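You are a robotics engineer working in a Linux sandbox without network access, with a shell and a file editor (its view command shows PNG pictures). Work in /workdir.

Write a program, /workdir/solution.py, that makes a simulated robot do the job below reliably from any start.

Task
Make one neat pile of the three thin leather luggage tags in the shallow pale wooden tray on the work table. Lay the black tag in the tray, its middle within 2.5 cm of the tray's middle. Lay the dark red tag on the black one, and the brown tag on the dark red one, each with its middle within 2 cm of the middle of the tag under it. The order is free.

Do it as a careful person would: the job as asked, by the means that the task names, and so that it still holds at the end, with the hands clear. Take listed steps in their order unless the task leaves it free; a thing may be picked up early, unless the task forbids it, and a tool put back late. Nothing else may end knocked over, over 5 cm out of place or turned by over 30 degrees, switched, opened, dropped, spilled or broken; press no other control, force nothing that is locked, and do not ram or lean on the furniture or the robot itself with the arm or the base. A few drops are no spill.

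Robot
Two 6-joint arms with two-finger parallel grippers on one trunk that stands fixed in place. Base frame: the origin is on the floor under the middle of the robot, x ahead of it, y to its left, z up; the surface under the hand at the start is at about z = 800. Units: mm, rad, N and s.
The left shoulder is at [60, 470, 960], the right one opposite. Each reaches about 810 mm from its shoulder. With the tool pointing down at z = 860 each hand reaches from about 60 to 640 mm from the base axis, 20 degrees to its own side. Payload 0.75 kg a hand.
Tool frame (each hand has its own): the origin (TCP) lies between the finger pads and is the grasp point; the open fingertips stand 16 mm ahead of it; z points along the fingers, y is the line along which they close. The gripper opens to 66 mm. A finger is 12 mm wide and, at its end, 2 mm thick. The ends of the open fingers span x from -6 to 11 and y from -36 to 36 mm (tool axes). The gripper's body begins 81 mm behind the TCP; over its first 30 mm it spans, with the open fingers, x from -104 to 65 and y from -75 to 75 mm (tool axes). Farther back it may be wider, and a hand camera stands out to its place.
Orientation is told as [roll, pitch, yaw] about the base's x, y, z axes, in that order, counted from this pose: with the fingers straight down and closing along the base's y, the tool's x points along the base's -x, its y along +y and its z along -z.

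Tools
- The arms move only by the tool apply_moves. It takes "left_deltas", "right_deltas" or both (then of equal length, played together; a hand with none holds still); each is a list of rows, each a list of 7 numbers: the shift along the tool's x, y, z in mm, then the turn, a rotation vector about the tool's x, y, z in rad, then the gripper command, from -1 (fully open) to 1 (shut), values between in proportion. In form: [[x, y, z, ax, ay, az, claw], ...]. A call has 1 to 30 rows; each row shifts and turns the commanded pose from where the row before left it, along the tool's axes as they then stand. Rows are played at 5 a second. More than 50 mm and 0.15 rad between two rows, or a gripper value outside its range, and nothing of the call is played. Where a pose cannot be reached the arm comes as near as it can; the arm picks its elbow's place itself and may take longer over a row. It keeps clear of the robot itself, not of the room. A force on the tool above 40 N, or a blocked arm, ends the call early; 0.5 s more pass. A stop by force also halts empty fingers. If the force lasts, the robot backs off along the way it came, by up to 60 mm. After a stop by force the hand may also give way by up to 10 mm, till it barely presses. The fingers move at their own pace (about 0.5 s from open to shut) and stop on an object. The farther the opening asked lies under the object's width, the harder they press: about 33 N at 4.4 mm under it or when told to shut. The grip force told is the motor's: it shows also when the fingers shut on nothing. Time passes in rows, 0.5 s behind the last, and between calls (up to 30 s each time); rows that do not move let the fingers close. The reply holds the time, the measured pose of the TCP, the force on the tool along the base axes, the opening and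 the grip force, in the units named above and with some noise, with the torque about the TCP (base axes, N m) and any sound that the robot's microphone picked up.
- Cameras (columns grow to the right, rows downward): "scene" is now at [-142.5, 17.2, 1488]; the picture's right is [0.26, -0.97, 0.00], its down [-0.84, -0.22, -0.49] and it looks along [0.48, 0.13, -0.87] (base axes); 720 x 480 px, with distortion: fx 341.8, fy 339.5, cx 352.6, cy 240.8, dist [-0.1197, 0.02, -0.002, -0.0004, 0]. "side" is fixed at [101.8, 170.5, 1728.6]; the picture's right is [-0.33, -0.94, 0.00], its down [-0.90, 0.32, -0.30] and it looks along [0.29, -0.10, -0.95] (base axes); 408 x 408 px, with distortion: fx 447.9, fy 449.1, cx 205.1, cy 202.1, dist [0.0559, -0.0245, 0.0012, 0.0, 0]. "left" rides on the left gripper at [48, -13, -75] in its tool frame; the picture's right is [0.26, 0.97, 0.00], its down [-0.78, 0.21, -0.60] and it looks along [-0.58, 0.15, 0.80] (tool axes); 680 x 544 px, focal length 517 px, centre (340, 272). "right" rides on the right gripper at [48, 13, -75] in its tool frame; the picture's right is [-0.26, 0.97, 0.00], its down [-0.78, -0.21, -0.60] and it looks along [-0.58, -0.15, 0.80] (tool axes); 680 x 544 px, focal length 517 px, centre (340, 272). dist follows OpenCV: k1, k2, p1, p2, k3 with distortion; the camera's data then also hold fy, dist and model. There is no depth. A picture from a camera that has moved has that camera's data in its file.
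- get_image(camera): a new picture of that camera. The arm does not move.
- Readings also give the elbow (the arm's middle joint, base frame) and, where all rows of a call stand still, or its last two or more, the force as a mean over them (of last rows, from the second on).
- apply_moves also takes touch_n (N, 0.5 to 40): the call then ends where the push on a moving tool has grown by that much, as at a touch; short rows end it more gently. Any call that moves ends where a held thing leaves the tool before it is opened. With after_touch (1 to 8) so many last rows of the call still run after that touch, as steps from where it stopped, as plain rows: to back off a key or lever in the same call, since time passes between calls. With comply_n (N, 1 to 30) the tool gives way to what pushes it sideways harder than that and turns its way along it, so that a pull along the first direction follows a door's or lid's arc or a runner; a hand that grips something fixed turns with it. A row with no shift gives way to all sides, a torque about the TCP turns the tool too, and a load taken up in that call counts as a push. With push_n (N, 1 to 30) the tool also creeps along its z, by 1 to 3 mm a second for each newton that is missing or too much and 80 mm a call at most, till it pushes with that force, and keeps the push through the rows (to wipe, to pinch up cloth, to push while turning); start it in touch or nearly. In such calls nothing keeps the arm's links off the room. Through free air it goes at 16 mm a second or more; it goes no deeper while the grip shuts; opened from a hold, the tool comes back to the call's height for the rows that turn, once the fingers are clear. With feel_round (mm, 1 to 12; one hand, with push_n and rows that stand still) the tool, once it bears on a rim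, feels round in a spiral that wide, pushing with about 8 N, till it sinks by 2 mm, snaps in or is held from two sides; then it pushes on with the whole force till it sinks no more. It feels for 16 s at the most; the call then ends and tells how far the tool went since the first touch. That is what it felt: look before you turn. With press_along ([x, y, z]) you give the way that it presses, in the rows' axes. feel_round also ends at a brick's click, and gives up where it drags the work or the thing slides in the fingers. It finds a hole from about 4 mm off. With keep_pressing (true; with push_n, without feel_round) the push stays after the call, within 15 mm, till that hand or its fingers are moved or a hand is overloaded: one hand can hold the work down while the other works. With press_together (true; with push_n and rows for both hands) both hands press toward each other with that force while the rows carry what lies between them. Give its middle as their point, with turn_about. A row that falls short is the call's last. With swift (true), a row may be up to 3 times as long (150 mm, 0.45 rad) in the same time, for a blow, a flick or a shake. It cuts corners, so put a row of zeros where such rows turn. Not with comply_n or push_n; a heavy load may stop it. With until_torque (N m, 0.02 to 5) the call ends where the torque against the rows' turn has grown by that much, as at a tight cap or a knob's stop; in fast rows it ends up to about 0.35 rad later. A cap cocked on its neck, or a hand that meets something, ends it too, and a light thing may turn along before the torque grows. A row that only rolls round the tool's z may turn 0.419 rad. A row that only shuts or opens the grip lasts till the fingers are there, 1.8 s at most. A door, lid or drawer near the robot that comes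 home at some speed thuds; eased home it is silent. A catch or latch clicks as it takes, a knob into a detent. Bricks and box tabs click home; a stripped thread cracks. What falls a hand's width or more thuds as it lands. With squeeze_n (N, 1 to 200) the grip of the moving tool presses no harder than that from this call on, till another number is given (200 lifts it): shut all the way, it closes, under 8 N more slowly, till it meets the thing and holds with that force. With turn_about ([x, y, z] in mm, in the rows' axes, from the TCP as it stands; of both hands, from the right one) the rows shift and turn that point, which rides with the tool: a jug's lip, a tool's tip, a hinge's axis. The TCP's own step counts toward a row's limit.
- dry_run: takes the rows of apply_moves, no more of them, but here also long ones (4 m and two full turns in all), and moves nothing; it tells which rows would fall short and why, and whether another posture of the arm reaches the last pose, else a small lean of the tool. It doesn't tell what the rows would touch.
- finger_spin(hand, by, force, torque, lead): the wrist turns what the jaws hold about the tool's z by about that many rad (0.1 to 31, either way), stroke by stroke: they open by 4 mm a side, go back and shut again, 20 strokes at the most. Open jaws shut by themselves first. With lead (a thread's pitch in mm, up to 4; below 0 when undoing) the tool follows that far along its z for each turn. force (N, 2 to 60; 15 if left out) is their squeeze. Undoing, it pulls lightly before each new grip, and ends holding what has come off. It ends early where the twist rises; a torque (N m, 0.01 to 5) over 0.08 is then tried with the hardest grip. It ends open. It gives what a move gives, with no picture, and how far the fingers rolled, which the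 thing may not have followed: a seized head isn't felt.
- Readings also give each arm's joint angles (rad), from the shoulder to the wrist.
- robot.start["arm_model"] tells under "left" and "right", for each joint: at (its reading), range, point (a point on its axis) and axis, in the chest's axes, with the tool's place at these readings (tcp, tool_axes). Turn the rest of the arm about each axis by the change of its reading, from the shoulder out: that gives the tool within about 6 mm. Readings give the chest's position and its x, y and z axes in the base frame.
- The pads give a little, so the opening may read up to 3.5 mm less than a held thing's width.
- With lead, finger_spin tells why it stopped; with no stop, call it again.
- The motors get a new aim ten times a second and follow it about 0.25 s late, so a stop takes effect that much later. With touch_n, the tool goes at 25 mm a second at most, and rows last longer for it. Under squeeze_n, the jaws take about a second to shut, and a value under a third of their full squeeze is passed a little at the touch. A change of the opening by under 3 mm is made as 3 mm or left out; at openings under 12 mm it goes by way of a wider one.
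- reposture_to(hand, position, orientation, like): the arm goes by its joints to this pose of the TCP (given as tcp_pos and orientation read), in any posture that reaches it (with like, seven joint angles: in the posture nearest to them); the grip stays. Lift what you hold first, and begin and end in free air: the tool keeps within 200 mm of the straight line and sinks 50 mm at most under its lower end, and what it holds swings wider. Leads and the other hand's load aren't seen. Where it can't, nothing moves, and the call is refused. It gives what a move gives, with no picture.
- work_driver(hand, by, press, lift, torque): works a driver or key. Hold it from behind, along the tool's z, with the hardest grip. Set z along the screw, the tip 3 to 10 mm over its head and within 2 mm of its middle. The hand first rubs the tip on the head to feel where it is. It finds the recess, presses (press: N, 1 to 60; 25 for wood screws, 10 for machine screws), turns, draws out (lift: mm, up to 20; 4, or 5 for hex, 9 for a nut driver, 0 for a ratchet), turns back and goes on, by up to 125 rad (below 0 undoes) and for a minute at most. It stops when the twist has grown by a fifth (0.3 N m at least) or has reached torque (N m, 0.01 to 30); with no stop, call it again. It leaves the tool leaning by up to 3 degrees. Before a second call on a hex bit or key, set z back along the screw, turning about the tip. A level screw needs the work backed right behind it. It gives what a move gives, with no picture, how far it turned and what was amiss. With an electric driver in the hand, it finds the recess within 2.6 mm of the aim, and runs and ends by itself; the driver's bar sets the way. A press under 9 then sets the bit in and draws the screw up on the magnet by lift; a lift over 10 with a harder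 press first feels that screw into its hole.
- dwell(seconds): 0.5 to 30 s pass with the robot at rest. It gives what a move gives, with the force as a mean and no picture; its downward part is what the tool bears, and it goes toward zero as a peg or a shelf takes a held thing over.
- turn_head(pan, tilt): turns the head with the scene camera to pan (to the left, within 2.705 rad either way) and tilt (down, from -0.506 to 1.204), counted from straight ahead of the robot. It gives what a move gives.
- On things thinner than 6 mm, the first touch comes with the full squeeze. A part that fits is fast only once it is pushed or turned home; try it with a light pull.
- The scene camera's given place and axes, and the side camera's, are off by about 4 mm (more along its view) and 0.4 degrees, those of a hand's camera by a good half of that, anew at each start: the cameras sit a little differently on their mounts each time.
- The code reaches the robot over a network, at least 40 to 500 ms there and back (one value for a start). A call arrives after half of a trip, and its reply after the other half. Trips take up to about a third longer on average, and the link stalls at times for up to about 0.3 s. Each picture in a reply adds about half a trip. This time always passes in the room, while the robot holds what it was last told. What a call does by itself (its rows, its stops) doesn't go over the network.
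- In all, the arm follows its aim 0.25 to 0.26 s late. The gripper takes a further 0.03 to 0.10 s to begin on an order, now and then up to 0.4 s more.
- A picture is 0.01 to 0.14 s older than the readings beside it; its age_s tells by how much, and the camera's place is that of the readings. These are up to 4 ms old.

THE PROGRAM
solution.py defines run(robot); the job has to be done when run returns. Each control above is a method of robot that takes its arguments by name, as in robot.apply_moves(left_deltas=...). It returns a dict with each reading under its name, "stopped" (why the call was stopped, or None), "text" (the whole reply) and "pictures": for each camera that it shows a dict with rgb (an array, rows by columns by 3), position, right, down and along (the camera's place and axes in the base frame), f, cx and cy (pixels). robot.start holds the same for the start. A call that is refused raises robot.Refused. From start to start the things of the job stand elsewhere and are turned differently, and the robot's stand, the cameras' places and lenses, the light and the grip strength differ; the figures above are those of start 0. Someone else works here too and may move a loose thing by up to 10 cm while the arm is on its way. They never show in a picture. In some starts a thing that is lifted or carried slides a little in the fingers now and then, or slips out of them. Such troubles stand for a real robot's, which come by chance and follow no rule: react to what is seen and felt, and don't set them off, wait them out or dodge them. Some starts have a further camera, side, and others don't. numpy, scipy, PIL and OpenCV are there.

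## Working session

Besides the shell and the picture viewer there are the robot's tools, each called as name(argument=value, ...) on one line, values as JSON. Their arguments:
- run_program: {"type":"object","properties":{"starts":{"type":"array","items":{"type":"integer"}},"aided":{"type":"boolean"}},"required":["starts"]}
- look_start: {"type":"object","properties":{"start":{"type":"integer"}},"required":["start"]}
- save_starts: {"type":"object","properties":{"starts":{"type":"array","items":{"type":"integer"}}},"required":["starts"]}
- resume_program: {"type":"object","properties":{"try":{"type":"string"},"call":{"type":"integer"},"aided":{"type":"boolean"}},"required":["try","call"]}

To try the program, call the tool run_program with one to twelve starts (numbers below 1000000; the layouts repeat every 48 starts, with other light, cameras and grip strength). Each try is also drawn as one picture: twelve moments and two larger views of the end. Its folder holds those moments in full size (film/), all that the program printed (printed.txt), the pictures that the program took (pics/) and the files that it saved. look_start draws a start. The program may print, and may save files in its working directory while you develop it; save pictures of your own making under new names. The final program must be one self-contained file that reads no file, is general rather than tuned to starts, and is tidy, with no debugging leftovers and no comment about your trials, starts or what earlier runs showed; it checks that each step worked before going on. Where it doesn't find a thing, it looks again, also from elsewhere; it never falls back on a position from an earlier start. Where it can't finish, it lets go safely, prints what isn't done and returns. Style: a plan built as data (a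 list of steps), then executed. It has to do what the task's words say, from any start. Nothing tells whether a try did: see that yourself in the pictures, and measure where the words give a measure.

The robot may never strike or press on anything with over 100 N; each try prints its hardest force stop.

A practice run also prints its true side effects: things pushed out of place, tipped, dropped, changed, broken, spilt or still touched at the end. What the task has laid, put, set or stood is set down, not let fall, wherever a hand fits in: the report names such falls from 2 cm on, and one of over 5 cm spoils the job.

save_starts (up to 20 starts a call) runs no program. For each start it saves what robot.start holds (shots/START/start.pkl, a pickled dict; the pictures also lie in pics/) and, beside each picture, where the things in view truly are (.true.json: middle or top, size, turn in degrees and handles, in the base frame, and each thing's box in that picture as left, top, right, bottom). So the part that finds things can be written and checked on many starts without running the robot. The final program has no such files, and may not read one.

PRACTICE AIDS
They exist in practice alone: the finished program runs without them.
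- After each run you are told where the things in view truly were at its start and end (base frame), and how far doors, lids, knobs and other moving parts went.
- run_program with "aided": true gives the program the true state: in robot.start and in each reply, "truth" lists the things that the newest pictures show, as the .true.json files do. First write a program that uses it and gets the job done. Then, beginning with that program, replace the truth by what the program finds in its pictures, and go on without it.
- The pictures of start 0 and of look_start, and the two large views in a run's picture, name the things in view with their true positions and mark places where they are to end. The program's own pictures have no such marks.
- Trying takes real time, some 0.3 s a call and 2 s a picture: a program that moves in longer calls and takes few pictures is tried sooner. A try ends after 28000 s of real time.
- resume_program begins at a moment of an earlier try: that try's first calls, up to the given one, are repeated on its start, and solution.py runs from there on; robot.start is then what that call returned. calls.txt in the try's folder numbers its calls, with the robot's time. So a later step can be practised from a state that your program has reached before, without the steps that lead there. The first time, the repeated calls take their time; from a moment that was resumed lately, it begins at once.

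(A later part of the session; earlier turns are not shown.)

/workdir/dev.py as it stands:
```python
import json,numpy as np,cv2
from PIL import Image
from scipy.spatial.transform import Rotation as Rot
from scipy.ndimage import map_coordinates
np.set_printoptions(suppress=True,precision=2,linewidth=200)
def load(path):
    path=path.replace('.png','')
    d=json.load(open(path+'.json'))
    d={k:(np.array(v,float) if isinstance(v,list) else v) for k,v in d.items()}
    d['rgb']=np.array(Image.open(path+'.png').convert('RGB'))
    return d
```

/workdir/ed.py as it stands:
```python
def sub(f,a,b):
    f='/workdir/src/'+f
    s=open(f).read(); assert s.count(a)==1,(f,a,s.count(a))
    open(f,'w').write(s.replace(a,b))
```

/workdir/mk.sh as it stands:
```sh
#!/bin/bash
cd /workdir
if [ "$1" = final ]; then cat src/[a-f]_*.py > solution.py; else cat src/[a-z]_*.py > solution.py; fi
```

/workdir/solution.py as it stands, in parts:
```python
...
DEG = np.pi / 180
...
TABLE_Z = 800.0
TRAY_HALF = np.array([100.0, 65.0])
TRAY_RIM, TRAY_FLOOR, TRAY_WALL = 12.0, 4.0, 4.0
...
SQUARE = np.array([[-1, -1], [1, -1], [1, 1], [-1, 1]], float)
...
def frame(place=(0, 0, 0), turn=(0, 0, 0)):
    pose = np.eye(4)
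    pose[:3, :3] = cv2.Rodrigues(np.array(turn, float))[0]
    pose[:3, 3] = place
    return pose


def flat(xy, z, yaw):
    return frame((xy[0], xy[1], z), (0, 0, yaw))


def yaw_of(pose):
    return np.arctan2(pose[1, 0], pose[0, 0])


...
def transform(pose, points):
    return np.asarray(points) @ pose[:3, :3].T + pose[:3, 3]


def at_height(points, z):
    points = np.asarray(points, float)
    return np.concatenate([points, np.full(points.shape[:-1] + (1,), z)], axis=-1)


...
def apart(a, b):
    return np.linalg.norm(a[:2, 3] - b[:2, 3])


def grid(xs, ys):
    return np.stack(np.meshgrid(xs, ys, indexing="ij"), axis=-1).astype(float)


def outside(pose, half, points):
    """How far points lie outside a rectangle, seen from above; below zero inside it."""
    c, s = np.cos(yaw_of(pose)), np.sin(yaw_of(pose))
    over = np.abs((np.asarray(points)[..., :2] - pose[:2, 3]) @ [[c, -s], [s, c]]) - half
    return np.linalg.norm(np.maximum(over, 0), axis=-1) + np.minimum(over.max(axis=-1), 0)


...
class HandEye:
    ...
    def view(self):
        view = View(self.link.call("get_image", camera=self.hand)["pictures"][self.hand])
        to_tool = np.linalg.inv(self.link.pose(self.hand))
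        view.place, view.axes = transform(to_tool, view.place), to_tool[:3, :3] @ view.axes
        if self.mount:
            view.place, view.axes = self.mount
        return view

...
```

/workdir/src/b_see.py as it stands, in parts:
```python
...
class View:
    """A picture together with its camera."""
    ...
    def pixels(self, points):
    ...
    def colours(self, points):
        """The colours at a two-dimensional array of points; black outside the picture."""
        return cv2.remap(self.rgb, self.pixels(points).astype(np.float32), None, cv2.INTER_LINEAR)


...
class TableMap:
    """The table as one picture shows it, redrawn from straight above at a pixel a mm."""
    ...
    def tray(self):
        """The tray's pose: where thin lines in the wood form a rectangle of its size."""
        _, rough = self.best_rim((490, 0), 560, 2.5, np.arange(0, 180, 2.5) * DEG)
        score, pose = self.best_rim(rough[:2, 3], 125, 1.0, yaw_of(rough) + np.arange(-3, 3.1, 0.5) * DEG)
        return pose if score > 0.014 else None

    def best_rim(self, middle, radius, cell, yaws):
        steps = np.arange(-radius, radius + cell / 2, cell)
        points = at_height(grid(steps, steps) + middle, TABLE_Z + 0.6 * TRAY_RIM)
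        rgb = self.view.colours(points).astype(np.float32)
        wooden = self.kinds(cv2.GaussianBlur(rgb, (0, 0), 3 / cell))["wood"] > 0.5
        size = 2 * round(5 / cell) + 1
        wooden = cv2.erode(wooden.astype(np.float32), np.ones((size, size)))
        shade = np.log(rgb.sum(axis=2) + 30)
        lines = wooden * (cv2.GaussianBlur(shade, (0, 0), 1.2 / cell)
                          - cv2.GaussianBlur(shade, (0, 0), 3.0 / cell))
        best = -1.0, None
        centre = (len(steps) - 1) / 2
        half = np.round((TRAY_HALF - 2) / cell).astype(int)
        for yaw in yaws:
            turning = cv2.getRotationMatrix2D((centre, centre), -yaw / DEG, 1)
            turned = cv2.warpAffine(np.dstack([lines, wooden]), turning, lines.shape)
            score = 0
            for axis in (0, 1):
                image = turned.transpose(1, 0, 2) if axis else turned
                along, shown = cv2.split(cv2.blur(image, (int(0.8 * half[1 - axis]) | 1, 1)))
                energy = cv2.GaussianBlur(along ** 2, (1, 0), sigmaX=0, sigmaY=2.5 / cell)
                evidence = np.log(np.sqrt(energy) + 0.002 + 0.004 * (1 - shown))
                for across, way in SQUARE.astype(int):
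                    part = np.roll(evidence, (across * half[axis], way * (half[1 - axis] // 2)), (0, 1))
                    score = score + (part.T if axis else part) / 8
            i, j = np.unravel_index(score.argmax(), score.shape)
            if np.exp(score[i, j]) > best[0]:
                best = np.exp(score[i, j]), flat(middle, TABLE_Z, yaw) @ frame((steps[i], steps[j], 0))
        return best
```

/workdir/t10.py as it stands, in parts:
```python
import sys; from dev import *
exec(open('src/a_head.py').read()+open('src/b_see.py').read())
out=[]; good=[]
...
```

run_program(starts=[1,12,14,16,17,18,19,4], aided=true)

```text
start 1: the program ran to its end; ended at 210 s after 180 calls; force stops 0; side effects: none; picture: runs/010_start1/film.png
truly, at the start (base frame, mm): leather luggage tag middle [411.0, 203.0, 802.0], turned 180.0 degrees; leather tag tray middle [547.0, 67.0, 806.0], turned 97.0 degrees; leather luggage tag middle [461.0, -118.0, 802.0], turned 180.0 degrees; leather luggage tag middle [286.0, 356.0, 802.0], turned 180.0 degrees; work table right drawer middle [472.0, -125.0, 694.0], slid to 0.0 (shut 0.0, open 323.0); wool ball middle [630.0, -239.0, 839.0], turned -150.0 degrees; rechargeable battery middle [650.0, 270.0, 817.0], turned -92.0 degrees; rechargeable battery middle [650.0, 350.0, 817.0], turned -96.0 degrees; battery tester test button middle [695.0, 88.0, 830.0], slid to -0.0 (shut 0.0, open 3.0); battery tray middle [680.0, 310.0, 808.0], turned -90.0 degrees; work table middle drawer middle [472.0, 450.0, 694.0], slid to 0.0 (shut 0.0, open 323.0); rechargeable battery middle [650.0, 443.0, 817.0], turned -88.0 degrees; battery tester middle [710.0, 120.0, 822.0], turned -84.0 degrees
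truly, at the end (base frame, mm): leather luggage tag middle [544.0, 67.0, 807.0], turned 47.0 degrees; leather tag tray middle [546.0, 67.0, 806.0], turned 97.0 degrees; leather luggage tag middle [542.0, 66.0, 811.0], turned 49.0 degrees; leather luggage tag middle [540.0, 62.0, 816.0], turned 49.0 degrees; work table middle drawer middle [472.0, 450.0, 694.0], slid to 0.0 (shut 0.0, open 323.0); rechargeable battery middle [650.0, 350.0, 817.0], turned -96.0 degrees; rechargeable battery middle [650.0, 443.0, 817.0], turned -88.0 degrees; wool ball middle [630.0, -239.0, 839.0], turned -150.0 degrees; rechargeable battery middle [650.0, 270.0, 817.0], turned -92.0 degrees; thimble middle [660.0, 515.0, 815.0], turned -90.0 degrees; spare battery dish middle [680.0, 443.0, 808.0], turned -90.0 degrees; battery tray middle [680.0, 310.0, 808.0], turned -90.0 degrees; flower brooch middle [660.0, 575.0, 809.0], turned -90.0 degrees; rechargeable battery middle [710.0, 443.0, 817.0], turned -84.0 degrees; jewellery tray middle [660.0, 580.0, 806.0], turned -90.0 degrees; work table right drawer middle [472.0, -125.0, 694.0], slid to 0.0 (shut 0.0, open 323.0)
truly, parts that move: work table right drawer slides from 0 (shut) to 323 (open) mm: 0 at the start, 0 to 0 on the way, 0 at the end; battery tester test button slides from 0 (shut) to 3 (open) mm: -0 at the start, -0 to -0 on the way, -0 at the end; work table middle drawer slides from 0 (shut) to 323 (open) mm: 0 at the start, 0 to 0 on the way, 0 at the end; battery tester bay contact spring slides from 0 (shut) to 3 (open) mm: -0 at the start, -0 to -0 on the way, -0 at the end
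The three tags are piled in the tray.

start 12: the program ran to its end; ended at 220 s after 183 calls; force stops 0; side effects: none; picture: runs/010_start12/film.png
truly, at the start (base frame, mm): leather luggage tag middle [363.0, 201.0, 802.0], turned 180.0 degrees; leather tag tray middle [559.0, 180.0, 806.0], turned 107.0 degrees; leather luggage tag middle [473.0, -107.0, 802.0], turned 180.0 degrees; leather luggage tag middle [339.0, 330.0, 802.0], turned 180.0 degrees; work table right drawer middle [522.0, -125.0, 694.0], slid to 0.0 (shut 0.0, open 323.0); wool ball middle [680.0, -221.0, 839.0], turned -150.0 degrees; battery tester test button middle [745.0, 88.0, 830.0], slid to -0.0 (shut 0.0, open 3.0)
truly, at the end (base frame, mm): leather luggage tag middle [566.0, 183.0, 807.0], turned 17.0 degrees; leather tag tray middle [559.0, 180.0, 806.0], turned 107.0 degrees; leather luggage tag middle [563.0, 180.0, 811.0], turned 17.0 degrees; leather luggage tag middle [562.0, 179.0, 816.0], turned 18.0 degrees; work table middle drawer middle [522.0, 450.0, 694.0], slid to 0.0 (shut 0.0, open 323.0); rechargeable battery middle [700.0, 443.0, 817.0], turned -88.0 degrees; rechargeable battery middle [700.0, 350.0, 817.0], turned -96.0 degrees; wool ball middle [680.0, -221.0, 839.0], turned -150.0 degrees; rechargeable battery middle [700.0, 270.0, 817.0], turned -92.0 degrees; thimble middle [710.0, 515.0, 815.0], turned -90.0 degrees; spare battery dish middle [730.0, 443.0, 808.0], turned -90.0 degrees; battery tray middle [730.0, 310.0, 808.0], turned -90.0 degrees; work table right drawer middle [522.0, -125.0, 694.0], slid to 0.0 (shut 0.0, open 323.0); flower brooch middle [710.0, 575.0, 809.0], turned -90.0 degrees
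truly, parts that move: work table right drawer slides from 0 (shut) to 323 (open) mm: 0 at the start, 0 to 0 on the way, 0 at the end; battery tester test button slides from 0 (shut) to 3 (open) mm: -0 at the start, -0 to -0 on the way, -0 at the end; work table middle drawer slides from 0 (shut) to 323 (open) mm: 0 at the start, 0 to 0 on the way, 0 at the end; battery tester bay contact spring slides from 0 (shut) to 3 (open) mm: -0 at the start, -0 to -0 on the way, -0 at the end; camping lantern switch slides from 0 (shut) to 24 (open) mm: 0 at the start, 0 to 0 on the way, 0 at the end
Setback: the hand camera does not see the brown tag where it was.
The three tags are piled in the tray.

start 14: the program ran to its end; ended at 357 s after 284 calls; force stops 0; side effects: none; picture: runs/010_start14/film.png
truly, at the start (base frame, mm): leather luggage tag middle [371.0, -13.0, 802.0], turned 180.0 degrees; leather tag tray middle [538.0, -117.0, 806.0], turned -14.0 degrees; leather luggage tag middle [395.0, -266.0, 802.0], turned 180.0 degrees; leather luggage tag middle [360.0, 138.0, 802.0], turned 180.0 degrees; rechargeable battery middle [650.0, 220.0, 817.0], turned -92.0 degrees; battery tester test button middle [695.0, 38.0, 830.0], slid to -0.0 (shut 0.0, open 3.0); battery tester middle [710.0, 70.0, 822.0], turned -84.0 degrees; rechargeable battery middle [650.0, 300.0, 817.0], turned -96.0 degrees; battery tester bay contact spring middle [735.0, 97.0, 838.0], slid to -0.0 (shut 0.0, open 3.0); battery tray middle [680.0, 260.0, 808.0], turned -90.0 degrees; work table right drawer middle [472.0, -175.0, 694.0], slid to 0.0 (shut 0.0, open 323.0); wool ball middle [592.0, -400.0, 839.0], turned -150.0 degrees
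truly, at the end (base frame, mm): leather luggage tag middle [534.0, -115.0, 806.0], turned 77.0 degrees; leather tag tray middle [538.0, -117.0, 806.0], turned -14.0 degrees; leather luggage tag middle [532.0, -115.0, 811.0], turned 77.0 degrees; leather luggage tag middle [531.0, -117.0, 816.0], turned 77.0 degrees; wool ball middle [592.0, -400.0, 839.0], turned -150.0 degrees; work table middle drawer middle [472.0, 400.0, 694.0], slid to 0.0 (shut 0.0, open 323.0); rechargeable battery middle [650.0, 393.0, 817.0], turned -88.0 degrees; rechargeable battery middle [650.0, 300.0, 817.0], turned -96.0 degrees; thimble middle [660.0, 465.0, 815.0], turned -90.0 degrees; spare battery dish middle [680.0, 393.0, 808.0], turned -90.0 degrees; flower brooch middle [660.0, 525.0, 809.0], turned -90.0 degrees; jewellery tray middle [660.0, 530.0, 806.0], turned -90.0 degrees; rechargeable battery middle [650.0, 220.0, 817.0], turned -92.0 degrees; work table right drawer middle [472.0, -175.0, 694.0], slid to 0.0 (shut 0.0, open 323.0); rechargeable battery middle [710.0, 393.0, 817.0], turned -84.0 degrees; baby's bangle middle [660.0, 585.0, 808.0], turned -90.0 degrees
truly, parts that move: battery tester test button slides from 0 (shut) to 3 (open) mm: -0 at the start, -0 to -0 on the way, -0 at the end; battery tester bay contact spring slides from 0 (shut) to 3 (open) mm: -0 at the start, -0 to -0 on the way, -0 at the end; work table right drawer slides from 0 (shut) to 323 (open) mm: 0 at the start, 0 to 0 on the way, 0 at the end; work table middle drawer slides from 0 (shut) to 323 (open) mm: 0 at the start, 0 to 0 on the way, 0 at the end
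Setback: the place for the brown tag is not to be seen.
Setback: the place for the brown tag is not to be seen.
Setback: the place for the brown tag is not to be seen.
The three tags are piled in the tray.

start 16: the program ran to its end; ended at 189 s after 166 calls; force stops 0; side effects: none; picture: runs/010_start16/film.png
truly, at the start (base frame, mm): leather luggage tag middle [270.0, -43.0, 802.0], turned -180.0 degrees; leather tag tray middle [572.0, -24.0, 806.0], turned 154.0 degrees; leather luggage tag middle [294.0, -192.0, 802.0], turned -180.0 degrees; leather luggage tag middle [416.0, 211.0, 802.0], turned -180.0 degrees; battery tester test button middle [645.0, 139.0, 830.0], slid to -0.0 (shut 0.0, open 3.0); work table right drawer middle [422.0, -75.0, 694.0], slid to 0.0 (shut 0.0, open 323.0); battery tester middle [660.0, 170.0, 822.0], turned -84.0 degrees; battery tester bay contact spring middle [685.0, 197.0, 838.0], slid to -0.0 (shut 0.0, open 3.0); rechargeable battery middle [600.0, 320.0, 817.0], turned -92.0 degrees; wool ball middle [580.0, -337.0, 839.0], turned -150.0 degrees; battery tray middle [630.0, 360.0, 808.0], turned -90.0 degrees; rechargeable battery middle [600.0, 400.0, 817.0], turned -96.0 degrees
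truly, at the end (base frame, mm): leather luggage tag middle [569.0, -26.0, 807.0], turned 115.0 degrees; leather tag tray middle [572.0, -24.0, 806.0], turned 154.0 degrees; leather luggage tag middle [572.0, -26.0, 811.0], turned 116.0 degrees; leather luggage tag middle [574.0, -24.0, 816.0], turned 116.0 degrees; wool ball middle [580.0, -337.0, 839.0], turned -150.0 degrees; rechargeable battery middle [600.0, 400.0, 817.0], turned -96.0 degrees; rechargeable battery middle [600.0, 320.0, 817.0], turned -92.0 degrees; rechargeable battery middle [600.0, 493.0, 817.0], turned -88.0 degrees; work table middle drawer middle [422.0, 500.0, 694.0], slid to 0.0 (shut 0.0, open 323.0); battery tray middle [630.0, 360.0, 808.0], turned -90.0 degrees; spare battery dish middle [630.0, 493.0, 808.0], turned -90.0 degrees; rechargeable battery middle [660.0, 493.0, 817.0], turned -84.0 degrees; jewellery tray middle [610.0, 630.0, 806.0], turned -90.0 degrees; wool winder crank middle [745.0, -423.0, 874.0], turned to 0.0 degrees (shut 0.0, open 360.0); battery tester middle [660.0, 170.0, 822.0], turned -84.0 degrees; battery tester test button middle [645.0, 139.0, 830.0], slid to -0.0 (shut 0.0, open 3.0)
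truly, parts that move: battery tester test button slides from 0 (shut) to 3 (open) mm: -0 at the start, -0 to -0 on the way, -0 at the end; work table right drawer slides from 0 (shut) to 323 (open) mm: 0 at the start, 0 to 0 on the way, 0 at the end; battery tester bay contact spring slides from 0 (shut) to 3 (open) mm: -0 at the start, -0 to -0 on the way, -0 at the end; work table middle drawer slides from 0 (shut) to 323 (open) mm: 0 at the start, 0 to 0 on the way, 0 at the end; wool winder crank turns from 0 (shut) to 360 (open) degrees: 0 at the start, 0 to 0 on the way, 0 at the end; eyelet press lever turns from 0 (shut) to 55 (open) degrees: -0 at the start, -0 to -0 on the way, -0 at the end
The three tags are piled in the tray.

start 17: the program ran to its end; ended at 277 s after 221 calls; force stops 0; side effects: none; picture: runs/010_start17/film.png
truly, at the start (base frame, mm): leather luggage tag middle [327.0, -85.0, 802.0], turned 180.0 degrees; leather tag tray middle [523.0, 92.0, 806.0], turned -166.0 degrees; leather luggage tag middle [447.0, -238.0, 802.0], turned 180.0 degrees; leather luggage tag middle [483.0, 248.0, 802.0], turned 180.0 degrees; work table right drawer middle [472.0, -125.0, 694.0], slid to 0.0 (shut 0.0, open 323.0); wool ball middle [675.0, -350.0, 839.0], turned -150.0 degrees
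truly, at the end (base frame, mm): leather luggage tag middle [521.0, 82.0, 807.0], turned -90.0 degrees; leather tag tray middle [523.0, 93.0, 806.0], turned -167.0 degrees; leather luggage tag middle [519.0, 82.0, 811.0], turned -89.0 degrees; leather luggage tag middle [520.0, 84.0, 816.0], turned -89.0 degrees; work table middle drawer middle [472.0, 450.0, 694.0], slid to 0.0 (shut 0.0, open 323.0); rechargeable battery middle [650.0, 443.0, 817.0], turned -88.0 degrees; rechargeable battery middle [650.0, 350.0, 817.0], turned -96.0 degrees; wool ball middle [675.0, -350.0, 839.0], turned -150.0 degrees; rechargeable battery middle [650.0, 270.0, 817.0], turned -92.0 degrees; thimble middle [660.0, 515.0, 815.0], turned -90.0 degrees; spare battery dish middle [680.0, 443.0, 808.0], turned -90.0 degrees; battery tray middle [680.0, 310.0, 808.0], turned -90.0 degrees; flower brooch middle [660.0, 575.0, 809.0], turned -90.0 degrees; rechargeable battery middle [710.0, 443.0, 817.0], turned -84.0 degrees; jewellery tray middle [660.0, 580.0, 806.0], turned -90.0 degrees; work table right drawer middle [472.0, -125.0, 694.0], slid to 0.0 (shut 0.0, open 323.0)
truly, parts that move: work table right drawer slides from 0 (shut) to 323 (open) mm: 0 at the start, 0 to 0 on the way, 0 at the end; work table middle drawer slides from 0 (shut) to 323 (open) mm: 0 at the start, 0 to 0 on the way, 0 at the end; battery tester test button slides from 0 (shut) to 3 (open) mm: -0 at the start, -0 to -0 on the way, -0 at the end; battery tester bay contact spring slides from 0 (shut) to 3 (open) mm: -0 at the start, -0 to -0 on the way, -0 at the end; battery charger front bay contact spring slides from 0 (shut) to 3 (open) mm: -0 at the start, -0 to -0 on the way, -0 at the end
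Setback: the place for the black tag is not to be seen.
The three tags are piled in the tray.

start 18: the program ran to its end; ended at 247 s after 178 calls; force stops 0; side effects: none; picture: runs/010_start18/film.png
truly, at the start (base frame, mm): leather luggage tag middle [422.0, -107.0, 802.0], turned 180.0 degrees; leather tag tray middle [577.0, -58.0, 806.0], turned 90.0 degrees; leather luggage tag middle [337.0, -323.0, 802.0], turned 180.0 degrees; leather luggage tag middle [413.0, -6.0, 802.0], turned 180.0 degrees; wool ball middle [680.0, -438.0, 839.0], turned -150.0 degrees; work table right drawer middle [522.0, -125.0, 694.0], slid to 0.0 (shut 0.0, open 323.0); battery tester test button middle [745.0, 88.0, 830.0], slid to -0.0 (shut 0.0, open 3.0); battery tester middle [760.0, 120.0, 822.0], turned -84.0 degrees
truly, at the end (base frame, mm): leather luggage tag middle [575.0, -58.0, 807.0], turned 141.0 degrees; leather tag tray middle [577.0, -58.0, 806.0], turned 90.0 degrees; leather luggage tag middle [581.0, -57.0, 811.0], turned 141.0 degrees; leather luggage tag middle [578.0, -59.0, 816.0], turned 142.0 degrees; work table middle drawer middle [522.0, 450.0, 694.0], slid to 0.0 (shut 0.0, open 323.0); wool ball middle [680.0, -438.0, 839.0], turned -150.0 degrees; rechargeable battery middle [700.0, 443.0, 817.0], turned -88.0 degrees; rechargeable battery middle [700.0, 350.0, 817.0], turned -96.0 degrees; rechargeable battery middle [700.0, 270.0, 817.0], turned -92.0 degrees; thimble middle [710.0, 515.0, 815.0], turned -90.0 degrees; spare battery dish middle [730.0, 443.0, 808.0], turned -90.0 degrees; battery tray middle [730.0, 310.0, 808.0], turned -90.0 degrees; flower brooch middle [710.0, 575.0, 809.0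], turned -90.0 degrees; work table right drawer middle [522.0, -125.0, 694.0], slid to 0.0 (shut 0.0, open 323.0); jewellery tray middle [710.0, 580.0, 806.0], turned -90.0 degrees
truly, parts that move: work table right drawer slides from 0 (shut) to 323 (open) mm: 0 at the start, 0 to 0 on the way, 0 at the end; battery tester test button slides from 0 (shut) to 3 (open) mm: -0 at the start, -0 to -0 on the way, -0 at the end; work table middle drawer slides from 0 (shut) to 323 (open) mm: 0 at the start, 0 to 0 on the way, 0 at the end; battery tester bay contact spring slides from 0 (shut) to 3 (open) mm: -0 at the start, -0 to -0 on the way, -0 at the end; eyelet press lever turns from 0 (shut) to 55 (open) degrees: -0 at the start, -0 to -0 on the way, -0 at the end
Setback: the hand camera does not see the dark red tag where it was.
Setback: the hand camera does not see the dark red tag where it was.
Setback: the hand camera does not see the dark red tag where it was.
Setback: the hand camera does not see the dark red tag where it was.
Setback: the hand camera does not see the dark red tag where it was.
Setback: the hand camera does not see the dark red tag where it was.
The three tags are piled in the tray.

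start 19: the program ran to its end; ended at 181 s after 138 calls; force stops 0; side effects: none; picture: runs/010_start19/film.png
truly, at the start (base frame, mm): leather luggage tag middle [239.0, 2.0, 802.0], turned 180.0 degrees; leather tag tray middle [474.0, -94.0, 806.0], turned -5.0 degrees; leather luggage tag middle [387.0, -250.0, 802.0], turned 180.0 degrees; leather luggage tag middle [295.0, 177.0, 802.0], turned 180.0 degrees; wool ball middle [518.0, -400.0, 839.0], turned -150.0 degrees; work table right drawer middle [422.0, -175.0, 694.0], slid to 0.0 (shut 0.0, open 323.0); rechargeable battery middle [600.0, 220.0, 817.0], turned -92.0 degrees; battery tester test button middle [645.0, 38.0, 830.0], slid to -0.0 (shut 0.0, open 3.0); battery tester middle [660.0, 70.0, 822.0], turned -84.0 degrees; battery tester bay contact spring middle [685.0, 97.0, 838.0], slid to -0.0 (shut 0.0, open 3.0); rechargeable battery middle [600.0, 300.0, 817.0], turned -96.0 degrees; battery tray middle [630.0, 260.0, 808.0], turned -90.0 degrees; rechargeable battery middle [600.0, 393.0, 817.0], turned -88.0 degrees; work table middle drawer middle [422.0, 400.0, 694.0], slid to 0.0 (shut 0.0, open 323.0)
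truly, at the end (base frame, mm): leather luggage tag middle [473.0, -93.0, 807.0], turned 84.0 degrees; leather tag tray middle [474.0, -94.0, 806.0], turned -5.0 degrees; leather luggage tag middle [475.0, -90.0, 811.0], turned 84.0 degrees; leather luggage tag middle [470.0, -92.0, 816.0], turned 85.0 degrees; wool ball middle [518.0, -400.0, 839.0], turned -150.0 degrees; work table middle drawer middle [422.0, 400.0, 694.0], slid to 0.0 (shut 0.0, open 323.0); rechargeable battery middle [600.0, 393.0, 817.0], turned -88.0 degrees; rechargeable battery middle [600.0, 300.0, 817.0], turned -96.0 degrees; thimble middle [610.0, 465.0, 815.0], turned -90.0 degrees; spare battery dish middle [630.0, 393.0, 808.0], turned -90.0 degrees; flower brooch middle [610.0, 525.0, 809.0], turned -90.0 degrees; jewellery tray middle [610.0, 530.0, 806.0], turned -90.0 degrees; rechargeable battery middle [600.0, 220.0, 817.0], turned -92.0 degrees; rechargeable battery middle [660.0, 393.0, 817.0], turned -84.0 degrees; battery tray middle [630.0, 260.0, 808.0], turned -90.0 degrees; work table right drawer middle [422.0, -175.0, 694.0], slid to 0.0 (shut 0.0, open 323.0)
truly, parts that move: work table right drawer slides from 0 (shut) to 323 (open) mm: 0 at the start, 0 to 0 on the way, 0 at the end; battery tester test button slides from 0 (shut) to 3 (open) mm: -0 at the start, -0 to -0 on the way, -0 at the end; battery tester bay contact spring slides from 0 (shut) to 3 (open) mm: -0 at the start, -0 to -0 on the way, -0 at the end; work table middle drawer slides from 0 (shut) to 323 (open) mm: 0 at the start, 0 to 0 on the way, 0 at the end; wool winder crank turns from 0 (shut) to 360 (open) degrees: 0 at the start, 0 to 0 on the way, 0 at the end
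Setback: the hand camera does not see the black tag where it was.
The three tags are piled in the tray.

start 4: the program ran to its end; ended at 170 s after 158 calls; force stops 0; side effects: none; picture: runs/010_start4/film.png
truly, at the start (base frame, mm): leather luggage tag middle [460.0, 19.0, 802.0], turned 180.0 degrees; leather tag tray middle [586.0, 107.0, 806.0], turned 87.0 degrees; leather luggage tag middle [539.0, -111.0, 802.0], turned 180.0 degrees; leather luggage tag middle [389.0, 383.0, 802.0], turned 180.0 degrees; rechargeable battery middle [700.0, 270.0, 817.0], turned -92.0 degrees; rechargeable battery middle [700.0, 350.0, 817.0], turned -96.0 degrees; work table right drawer middle [522.0, -125.0, 694.0], slid to 0.0 (shut 0.0, open 323.0); battery tray middle [730.0, 310.0, 808.0], turned -90.0 degrees; work table middle drawer middle [522.0, 450.0, 694.0], slid to 0.0 (shut 0.0, open 323.0); rechargeable battery middle [700.0, 443.0, 817.0], turned -88.0 degrees; battery tester test button middle [745.0, 88.0, 830.0], slid to -0.0 (shut 0.0, open 3.0); wool ball middle [680.0, -254.0, 839.0], turned -150.0 degrees; battery tester middle [760.0, 120.0, 822.0], turned -84.0 degrees; spare battery dish middle [730.0, 443.0, 808.0], turned -90.0 degrees; battery tester bay contact spring middle [785.0, 147.0, 838.0], slid to -0.0 (shut 0.0, open 3.0); rechargeable battery middle [760.0, 443.0, 817.0], turned -84.0 degrees
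truly, at the end (base frame, mm): leather luggage tag middle [584.0, 103.0, 807.0], turned -153.0 degrees; leather tag tray middle [585.0, 106.0, 806.0], turned 87.0 degrees; leather luggage tag middle [579.0, 98.0, 811.0], turned -152.0 degrees; leather luggage tag middle [584.0, 97.0, 816.0], turned -152.0 degrees; work table middle drawer middle [522.0, 450.0, 694.0], slid to 0.0 (shut 0.0, open 323.0); wool ball middle [680.0, -254.0, 839.0], turned -150.0 degrees; rechargeable battery middle [700.0, 443.0, 817.0], turned -88.0 degrees; rechargeable battery middle [700.0, 350.0, 817.0], turned -96.0 degrees; rechargeable battery middle [700.0, 270.0, 817.0], turned -92.0 degrees; thimble middle [710.0, 515.0, 815.0], turned -90.0 degrees; spare battery dish middle [730.0, 443.0, 808.0], turned -90.0 degrees; battery tray middle [730.0, 310.0, 808.0], turned -90.0 degrees; work table right drawer middle [522.0, -125.0, 694.0], slid to 0.0 (shut 0.0, open 323.0)
truly, parts that move: work table right drawer slides from 0 (shut) to 323 (open) mm: 0 at the start, 0 to 0 on the way, 0 at the end; work table middle drawer slides from 0 (shut) to 323 (open) mm: 0 at the start, 0 to 0 on the way, 0 at the end; battery tester test button slides from 0 (shut) to 3 (open) mm: -0 at the start, -0 to -0 on the way, -0 at the end; battery tester bay contact spring slides from 0 (shut) to 3 (open) mm: -0 at the start, -0 to -0 on the way, -0 at the end; camping lantern switch slides from 0 (shut) to 24 (open) mm: 0 at the start, 0 to 0 on the way, 0 at the end; camping lantern battery cover turns from 0 (shut) to 88 (open) degrees: -0 at the start, -0 to -0 on the way, -0 at the end; wool winder crank turns from 0 (shut) to 360 (open) degrees: 0 at the start, 0 to 0 on the way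, 0 at the end; wool winder spindle turns from 0 (shut) to 360 (open) degrees: 0 at the start, 0 to 0 on the way, 0 at the end
The three tags are piled in the tray.
```

```bash
cd /workdir && ./lg 010_start1 | grep -A1 "open_to 0" | tail -2; for n in 14 17; do echo == $n; ./lg 010_start$n full | grep "rim score\|stayed\|SETBACK" | grep -B2 "SETBACK\|False" | cut -c1-110; done; echo == 18; ./lg 010_start18 | grep -B3 SETBACK | cut -c1-140; cat mont.py | head -20
```

```text
[152] open_to 0 gap 43.2 17.6 [288. 357.4 803. ]
[152] shut gap 43.2 [288. 357.4 803. ]
== 14
[82] rim score 0.0413 [ 535.7 -123. 800. ] ypr[165.5 0. 0. ]
[104] rim score 0.0103 [409. 424.7 800. ] ypr[-1.5 0. 0. ]
[104] stayed False
[107] rim score 0.0155 [ 312. -387.5 800. ] ypr[90. 0. 0.]
[107] SETBACK the place for the brown tag is not to be seen
[136] rim score 0.0408 [ 535.7 -123. 800. ] ypr[165.5 0. 0. ]
[159] rim score 0.0105 [408.4 425.9 800. ] ypr[-2.5 0. 0. ]
[159] stayed False
[162] rim score 0.021 [ 537.3 -122.9 800. ] ypr[165. 0. 0.]
[162] SETBACK the place for the brown tag is not to be seen
[191] rim score 0.0405 [ 535.8 -122.5 800. ] ypr[165. 0. 0.]
[213] rim score 0.0102 [409.6 425.4 800. ] ypr[-3. 0. 0.]
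[213] stayed False
[216] rim score 0.021 [ 537.2 -123.4 800. ] ypr[165. 0. 0.]
[216] SETBACK the place for the brown tag is not to be seen
== 17
[4] rim score 0.0218 [507.9 80.8 800. ] ypr[13. 0. 0.]
[29] rim score 0.0172 [332.5 492.5 800. ] ypr[0. 0. 0.]
[29] stayed False
[32] rim score 0.0096 [312. 491.5 800. ] ypr[88. 0. 0.]
[32] SETBACK the place for the black tag is not to be seen
== 18
[43] offset right [-18.5 11.2 -4.9] [-2.8 -2.2 3.2]
[43] STEP pick dark red right end3 lean32 short9 
[45] sight None 
[45] SETBACK the hand camera does not see the dark red tag where it was
--
[47] PLAN lay on pile dark red right end3 lean26 short18 [591. -60.7 804. ] ypr[-129. 0. 0.]; lay on pile brown right end3 lean32 short9 [59
[47] STEP pick dark red right end3 lean26 short18 
[49] sight None 
[49] SETBACK the hand camera does not see the dark red tag where it was
--
[51] PLAN 
[51] STEP slide dark red right end2 lean20 short0 [ 350.4 -317.7 800. ] ypr[-88.5 -0. 0. ]
[53] sight None 
[53] SETBACK the hand camera does not see the dark red tag where it was
--
[55] PLAN 
[55] STEP slide dark red right end2 lean26 short0 [ 350.4 -317.5 800. ] ypr[-88.5 -0. 0. ]
[57] sight None 
[57] SETBACK the hand camera does not see the dark red tag where it was
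--
[59] PLAN 
[59] STEP slide dark red right end3 lean20 short0 [ 350.4 -317.7 800. ] ypr[-88.5 -0. 0. ]
[61] sight None 
[61] SETBACK the hand camera does not see the dark red tag where it was
--
[63] PLAN 
[63] STEP slide dark red right end3 lean26 short0 [ 350.4 -317.7 800. ] ypr[-88.5 -0. 0. ]
[65] sight None 
[65] SETBACK the hand camera does not see the dark red tag where it was
import sys
from PIL import Image, ImageDraw
def mont(files,out,cols=3,w=453):
    ims=[Image.open(f).convert('RGB') if isinstance(f,str) else Image.fromarray(f) for f in files]
    h=max(int(i.height*w/i.width) for i in ims)
    W=Image.new('RGB',(cols*w,h*((len(ims)+cols-1)//cols)))
    for k,(i,f) in enumerate(zip(ims,files)):
        i=i.resize((w,int(i.height*w/i.width)),Image.LANCZOS)
        if isinstance(f,str): ImageDraw.Draw(i).text((3,3),f.split('/')[-1],fill=(0,255,255))
        W.paste(i,((k%cols)*w,(k//cols)*h))
    W.save(out)
if __name__=='__main__':
    mont(sys.argv[3:],'pics/v.png',int(sys.argv[1]),int(sys.argv[2]))
```

```bash
cd /workdir && ls runs/010_start18/pics | sed -n '20,60p' | grep png | tr '\n' ' '; python mont.py 3 480 runs/010_start14/pics/105_scene.png runs/010_start14/pics/108_scene.png runs/010_start17/pics/033_scene.png runs/010_start18/pics/046_right.png runs/010_start18/pics/054_right.png runs/010_start18/pics/062_right.png
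```

```text
017_right.png 025_right.png 030_right.png 034_scene.png 035_right.png 050_right.png 052_scene.png 054_right.png 057_scene.png 059_right.png 062_scene.png 064_right.png 067_scene.png 069_right.png 072_scene.png 074_right.png 077_scene.png 079_right.png 082_scene.png 084_right.png 087_right.png Traceback (most recent call last):
  File "/workdir/mont.py", line 13, in <module>
    mont(sys.argv[3:],'pics/v.png',int(sys.argv[1]),int(sys.argv[2]))
    ~~~~^^^^^^^^^^^^^^^^^^^^^^^^^^^^^^^^^^^^^^^^^^^^^^^^^^^^^^^^^^^^^
  File "/workdir/mont.py", line 4, in mont
    ims=[Image.open(f).convert('RGB') if isinstance(f,str) else Image.fromarray(f) for f in files]
         ~~~~~~~~~~^^^
    fp = builtins.open(filename, "rb")
FileNotFoundError: [Errno 2] No such file or directory: 'runs/010_start14/pics/105_scene.png'
```

View /workdir/pics/v.png

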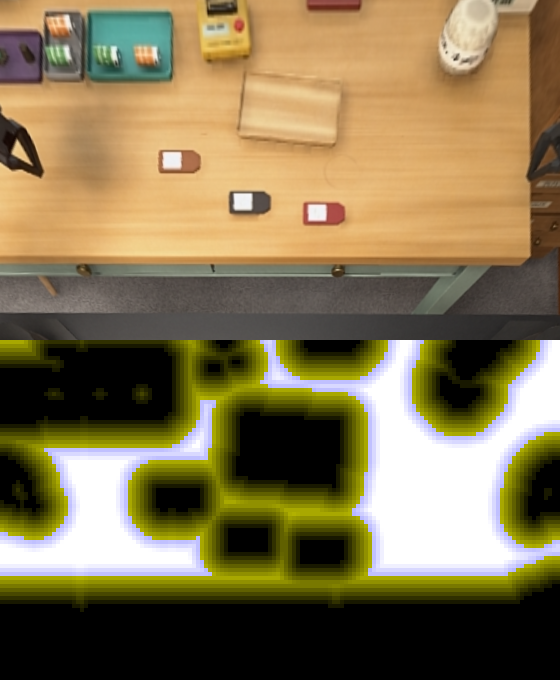

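```bash
cd /workdir && ls runs/010_start14/pics | grep scene.png | tr '\n' ' '; echo; ls runs/010_start17/pics | grep scene.png | tr '\n' ' '; echo; head -12 runs/010_start17/calls.txt | cut -c1-120
```

```text
000_scene.png 005_scene.png 034_scene.png 052_scene.png 078_scene.png 097_scene.png 123_scene.png 126_scene.png 159_scene.png 184_scene.png 187_scene.png 219_scene.png 243_scene.png 246_scene.png 276_scene.png 300_scene.png 317_scene.png 318_scene.png 
000_scene.png 005_scene.png 035_scene.png 038_scene.png 074_scene.png 099_scene.png 121_scene.png 172_scene.png 197_scene.png 213_scene.png 234_scene.png 250_scene.png 251_scene.png 
1 3.4 s apply_moves
2 6.1 s apply_moves
3 7.3 s turn_head
4 7.5 s get_image
5 10.4 s apply_moves
6 10.6 s get_image
7 14.5 s apply_moves
8 14.7 s get_image
9 16.3 s apply_moves
10 16.5 s get_image
11 17.9 s apply_moves
12 18.1 s get_image
```

```bash
cd /workdir && python mont.py 3 480 runs/010_start14/pics/123_scene.png runs/010_start14/pics/126_scene.png runs/010_start17/pics/038_scene.png runs/010_start18/pics/054_right.png runs/010_start18/pics/064_right.png runs/010_start18/pics/074_right.png
```

```text
(no output)
```

View /workdir/pics/v.png

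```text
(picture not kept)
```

```bash
cd /workdir && python - <<'E'
from ed import sub
f='b_see.py'
sub(f,'''    def best_rim(self, middle, radius, cell, yaws):
        steps = np.arange(-radius, radius + cell / 2, cell)
        points = at_height(grid(steps, steps) + middle, TABLE_Z + 0.6 * TRAY_RIM)
        rgb = self.view.colours(points).astype(np.float32)
''','''    def thin_lines(self, places, cell):
        """The strength of thin lines on a grid of places at the rim's height, and where wood shows."""
        rgb = self.view.colours(at_height(places, TABLE_Z + 0.6 * TRAY_RIM)).astype(np.float32)
''')
sub(f,'''                          - cv2.GaussianBlur(shade, (0, 0), 3.0 / cell))
        best = -1.0, None
''','''                          - cv2.GaussianBlur(shade, (0, 0), 3.0 / cell))
        return lines, wooden

    def rim_likeness(self, other, tray):
        """How alike, up to 1, the tray's rim looks in two maps, as far as it shows in both."""
        places = grid(np.arange(-135, 136), np.arange(-135, 136)) + tray[:2, 3]
        (lines, wooden), (other_lines, other_wooden) = (table.thin_lines(places, 1) for table in (self, other))
        rim = np.abs(outside(tray, TRAY_HALF - 2, places)) < 8
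        shown = rim & (wooden * other_wooden > 0)
        return np.corrcoef(lines[shown], other_lines[shown])[0, 1] if shown.sum() > rim.sum() / 6 else 1.0

    def best_rim(self, middle, radius, cell, yaws):
        steps = np.arange(-radius, radius + cell / 2, cell)
        lines, wooden = self.thin_lines(grid(steps, steps) + middle, cell)
        best = -1.0, None
''')
E
./mk.sh; cat > t15.py <<'E'
import glob,re,sys
from dev import load
from solution import *
import solution
from multiprocessing import Pool
def one(r):
    ps=sorted(glob.glob(r+'/pics/*scene.png'))[1:]
    m0=TableMap(View(load(ps[0]))); tray=m0.tray()
    s,_=m0.best_rim(tray[:2,3],125,1.0,[yaw_of(tray)])
    sr,_=m0.best_rim((490,0),560,2.5,np.arange(0,180,2.5)*DEG)
    # blank out tray
    d=load(ps[0]); v=View(d); poly=v.pixels(transform(tray,at_height(SQUARE*(TRAY_HALF+15),6))).astype(np.int32)
    mask=cv2.fillPoly(np.zeros(d['rgb'].shape[:2],np.uint8),[poly],1); d['rgb']=cv2.inpaint(d['rgb'],mask,3,cv2.INPAINT_TELEA)
    m1=TableMap(View(d)); fr,rough=m1.best_rim((490,0),560,2.5,np.arange(0,180,2.5)*DEG)
    f,p=m1.best_rim(rough[:2,3],125,1.0,yaw_of(rough)+np.arange(-3,3.1,.5)*DEG)
    return f"{r[5:]} true {sr:.3f} {s:.3f} false {fr:.3f} {f:.3f} {p[:2,3].round()} gone {m0.rim_likeness(m1,tray):.2f} like "+' '.join(f"{m0.rim_likeness(TableMap(View(load(p))),tray):.2f}" for p in ps[1:10])
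with Pool(4) as P:
    for l in P.map(one,sorted(glob.glob('runs/00[89]_*')+glob.glob('runs/010_*'))): print(l)
E
python t15.py
```

```text
008_start11 true 0.031 0.032 false 0.014 0.014 [ 358. -344.] gone 0.04 like 1.00 1.00 1.00 1.00 1.00 1.00 1.00 1.00 1.00
008_start3 true 0.053 0.050 false 0.015 0.015 [ 322. -338.] gone -0.01 like 0.98 0.99 0.99 0.98 0.99 0.98 0.99 0.99
008_start7 true 0.057 0.061 false 0.018 0.017 [ 535. -368.] gone 0.01 like 0.99 0.97 0.60 0.55 0.59 0.53 0.58 0.58
008_start8 true 0.039 0.042 false 0.016 0.016 [ 276. -336.] gone 0.03 like 0.93 0.82 0.74 0.80 0.81 0.73 0.79 0.80
009_start1 true 0.036 0.038 false 0.013 0.009 [620. 468.] gone 0.02 like 0.98 1.00 1.00 0.97 0.99 0.99 0.99 0.99 0.99
009_start10 true 0.052 0.047 false 0.016 0.016 [ 266. -326.] gone 0.01 like 0.96 0.99 0.95 0.99 0.94 0.98 0.98
009_start11 true 0.029 0.031 false 0.013 0.013 [ 359. -344.] gone 0.01 like 0.98 0.98 0.96 0.98 0.98 0.95 0.97 0.97
009_start13 true 0.044 0.046 false 0.015 0.015 [ 368. -292.] gone 0.06 like 0.96 0.99 0.96 0.99 0.99 0.95 0.99 0.99
009_start15 true 0.047 0.050 false 0.017 0.016 [ 310. -276.] gone 0.04 like 0.95 0.97 0.97 0.92 0.97 0.97 0.92 0.96 0.97
009_start5 true 0.037 0.037 false 0.015 0.015 [ 590. -422.] gone 0.02 like 0.97 0.99 0.99 0.97 0.99 0.99 0.96 0.98 0.99
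009_start6 true 0.065 0.068 false 0.017 0.018 [995. 356.] gone 0.03 like 0.98 0.99 0.97 0.99 0.96 0.98 0.98
009_start9 true 0.031 0.033 false 0.016 0.011 [ 409. -545.] gone -0.00 like 0.94 0.99 0.94 0.99 0.95 0.99 0.99
010_start1 true 0.035 0.037 false 0.014 0.015 [722. 168.] gone -0.01 like 0.98 0.94 0.94 0.91 0.94 0.90 0.93 0.93
010_start12 true 0.032 0.035 false 0.016 0.016 [772. 172.] gone -0.02 like 0.97 0.97 0.96 0.94 0.97 0.97 0.95 0.96 0.96
010_start14 true 0.039 0.042 false 0.019 0.011 [409. 422.] gone 0.01 like 0.95 0.98 0.96 0.98 0.95 0.96 0.98 0.96 0.97
010_start16 true 0.071 0.074 false 0.016 0.016 [ 278. -348.] gone 0.00 like 0.99 0.99 0.98 0.99 0.99 0.98 0.99 0.99
010_start17 true 0.021 0.022 false 0.014 0.015 [693. 174.] gone 0.02 like 0.93 1.00 0.98 0.93 0.89 0.89 0.90 0.88 0.90
010_start18 true 0.053 0.048 false 0.015 0.014 [ 376. -342.] gone -0.01 like 0.98 0.95 0.95 0.95 0.95 0.95 0.95 0.95 0.95
010_start19 true 0.027 0.028 false 0.013 0.013 [657. 131.] gone 0.02 like 0.99 0.98 0.96 0.95 0.96 0.95 0.96 0.95
010_start4 true 0.038 0.041 false 0.015 0.015 [ 371. -394.] gone 0.01 like 0.97 0.82 0.81 0.74 0.80 0.74 0.80 0.80
```

```bash
cd /workdir && cat > t16.py <<'E'
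import sys
from dev import load
from solution import *
ims=[]
for r in sys.argv[1:]:
    m=TableMap(View(load(f'runs/{r}/pics/005_scene.png')))
    P=grid(np.arange(200,900,1.5),np.arange(-560,500,1.5))
    l,w=m.thin_lines(P,1.5)
    a=m.view.colours(at_height(P,807)); b=np.clip(128+l*2500,0,255).astype(np.uint8); b=np.dstack([b,b,(b*w).astype(np.uint8)])
    ims.append(np.hstack([a[::-1,::-1],b[::-1,::-1]]))
cv2.imwrite('pics/v.png',np.vstack(ims)[...,::-1])
E
python t16.py 010_start17 008_start7
```

```text
(no output)
```

View /workdir/pics/v.png

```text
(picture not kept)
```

```bash
cd /workdir && cat > t17.py <<'E'
import glob,re,sys
from dev import load
from solution import *
from multiprocessing import Pool
def rim(self, middle, radius, cell, yaws, mode):
    steps = np.arange(-radius, radius + cell / 2, cell)
    lines, wooden = self.thin_lines(grid(steps, steps) + middle, cell)
    best = -1e9, None
    centre = (len(steps) - 1) / 2
    half = np.round((TRAY_HALF - 2) / cell).astype(int)
    for yaw in yaws:
        turning = cv2.getRotationMatrix2D((centre, centre), -yaw / DEG, 1)
        turned = cv2.warpAffine(np.dstack([lines, wooden, lines**2]), turning, lines.shape)
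        score = 0
        for axis in (0, 1):
            image = turned.transpose(1, 0, 2) if axis else turned
            along, shown, power = cv2.split(cv2.blur(image, (int(0.8 * half[1 - axis]) | 1, 1)))
            energy, power = (cv2.GaussianBlur(x, (1, 0), sigmaX=0, sigmaY=2.5 / cell) for x in (along**2, power))
            if mode==0: evidence = 1/(np.sqrt(energy) + 0.002 + 0.004 * (1 - shown))
            if mode==1: evidence = 1/(energy/np.sqrt(np.abs(power)+1e-6) + 0.001 + 0.003 * (1 - shown))
            if mode==2: evidence = 1/(energy/(np.abs(power)+0.015**2) + 0.02 + 0.05 * (1 - shown))
            if mode==3: evidence = -energy/(np.abs(power)+0.012**2)
            for across, way in SQUARE.astype(int):
                part = np.roll(evidence, (across * half[axis], way * (half[1 - axis] // 2)), (0, 1))
                score = score + (part.T if axis else part) / 8
        score = 1/score if mode<3 else -score
        i, j = np.unravel_index(score.argmax(), score.shape)
        if score[i, j] > best[0]:
            best = score[i, j], flat(middle, TABLE_Z, yaw) @ frame((steps[i], steps[j], 0))
    return best
def full(m,mode):
    r,rough=rim(m,(490,0),560,2.5,np.arange(0,180,2.5)*DEG,mode)
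    s,p=rim(m,rough[:2,3],125,1.0,yaw_of(rough)+np.arange(-3,3.1,.5)*DEG,mode)
    return r,s,p
def one(r):
    cv2.setNumThreads(1)
    p0=r+'/pics/005_scene.png'
    m0=TableMap(View(load(p0))); tray=m0.tray()
    d=load(p0); v=View(d); poly=v.pixels(transform(tray,at_height(SQUARE*(TRAY_HALF+15),6))).astype(np.int32)
    mask=cv2.fillPoly(np.zeros(d['rgb'].shape[:2],np.uint8),[poly],1); d['rgb']=cv2.inpaint(d['rgb'],mask,3,cv2.INPAINT_TELEA)
    m1=TableMap(View(d)); out=[]
    for mode in range(4):
        a=full(m0,mode); b=full(m1,mode); out.append([a[0],a[1],b[0],b[1],a[0]/b[0],apart(a[2],tray)])
    return out
with Pool(4) as P: R=np.array(P.map(one,sorted(glob.glob('runs/00[89]_*')+glob.glob('runs/010_*'))))
np.set_printoptions(precision=4)
for m in range(4): print(m,'min',R[:,m].min(0),'max',R[:,m].max(0))
E
time python t17.py
```

```text
0 min [0.0176 0.0182 0.01   0.0084 1.6792 0.    ] max [0.0686 0.0719 0.0127 0.0136 5.6922 6.2835]
1 min [0.0106 0.012  0.0061 0.0053 1.4612 0.    ] max [0.0594 0.0681 0.0085 0.0097 7.5021 7.6605]
2 min [0.2998 0.344  0.1169 0.0963 1.9795 0.    ] max [0.8554 0.9052 0.1764 0.1953 6.4245 8.7426]
3 min [0.4619 0.5654 0.3678 0.2512 1.1254 0.    ] max [0.8685 0.8997 0.4811 0.5223 2.0207 7.7848]
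real	1m0.963s
user	1m57.696s
sys	0m1.530s
```

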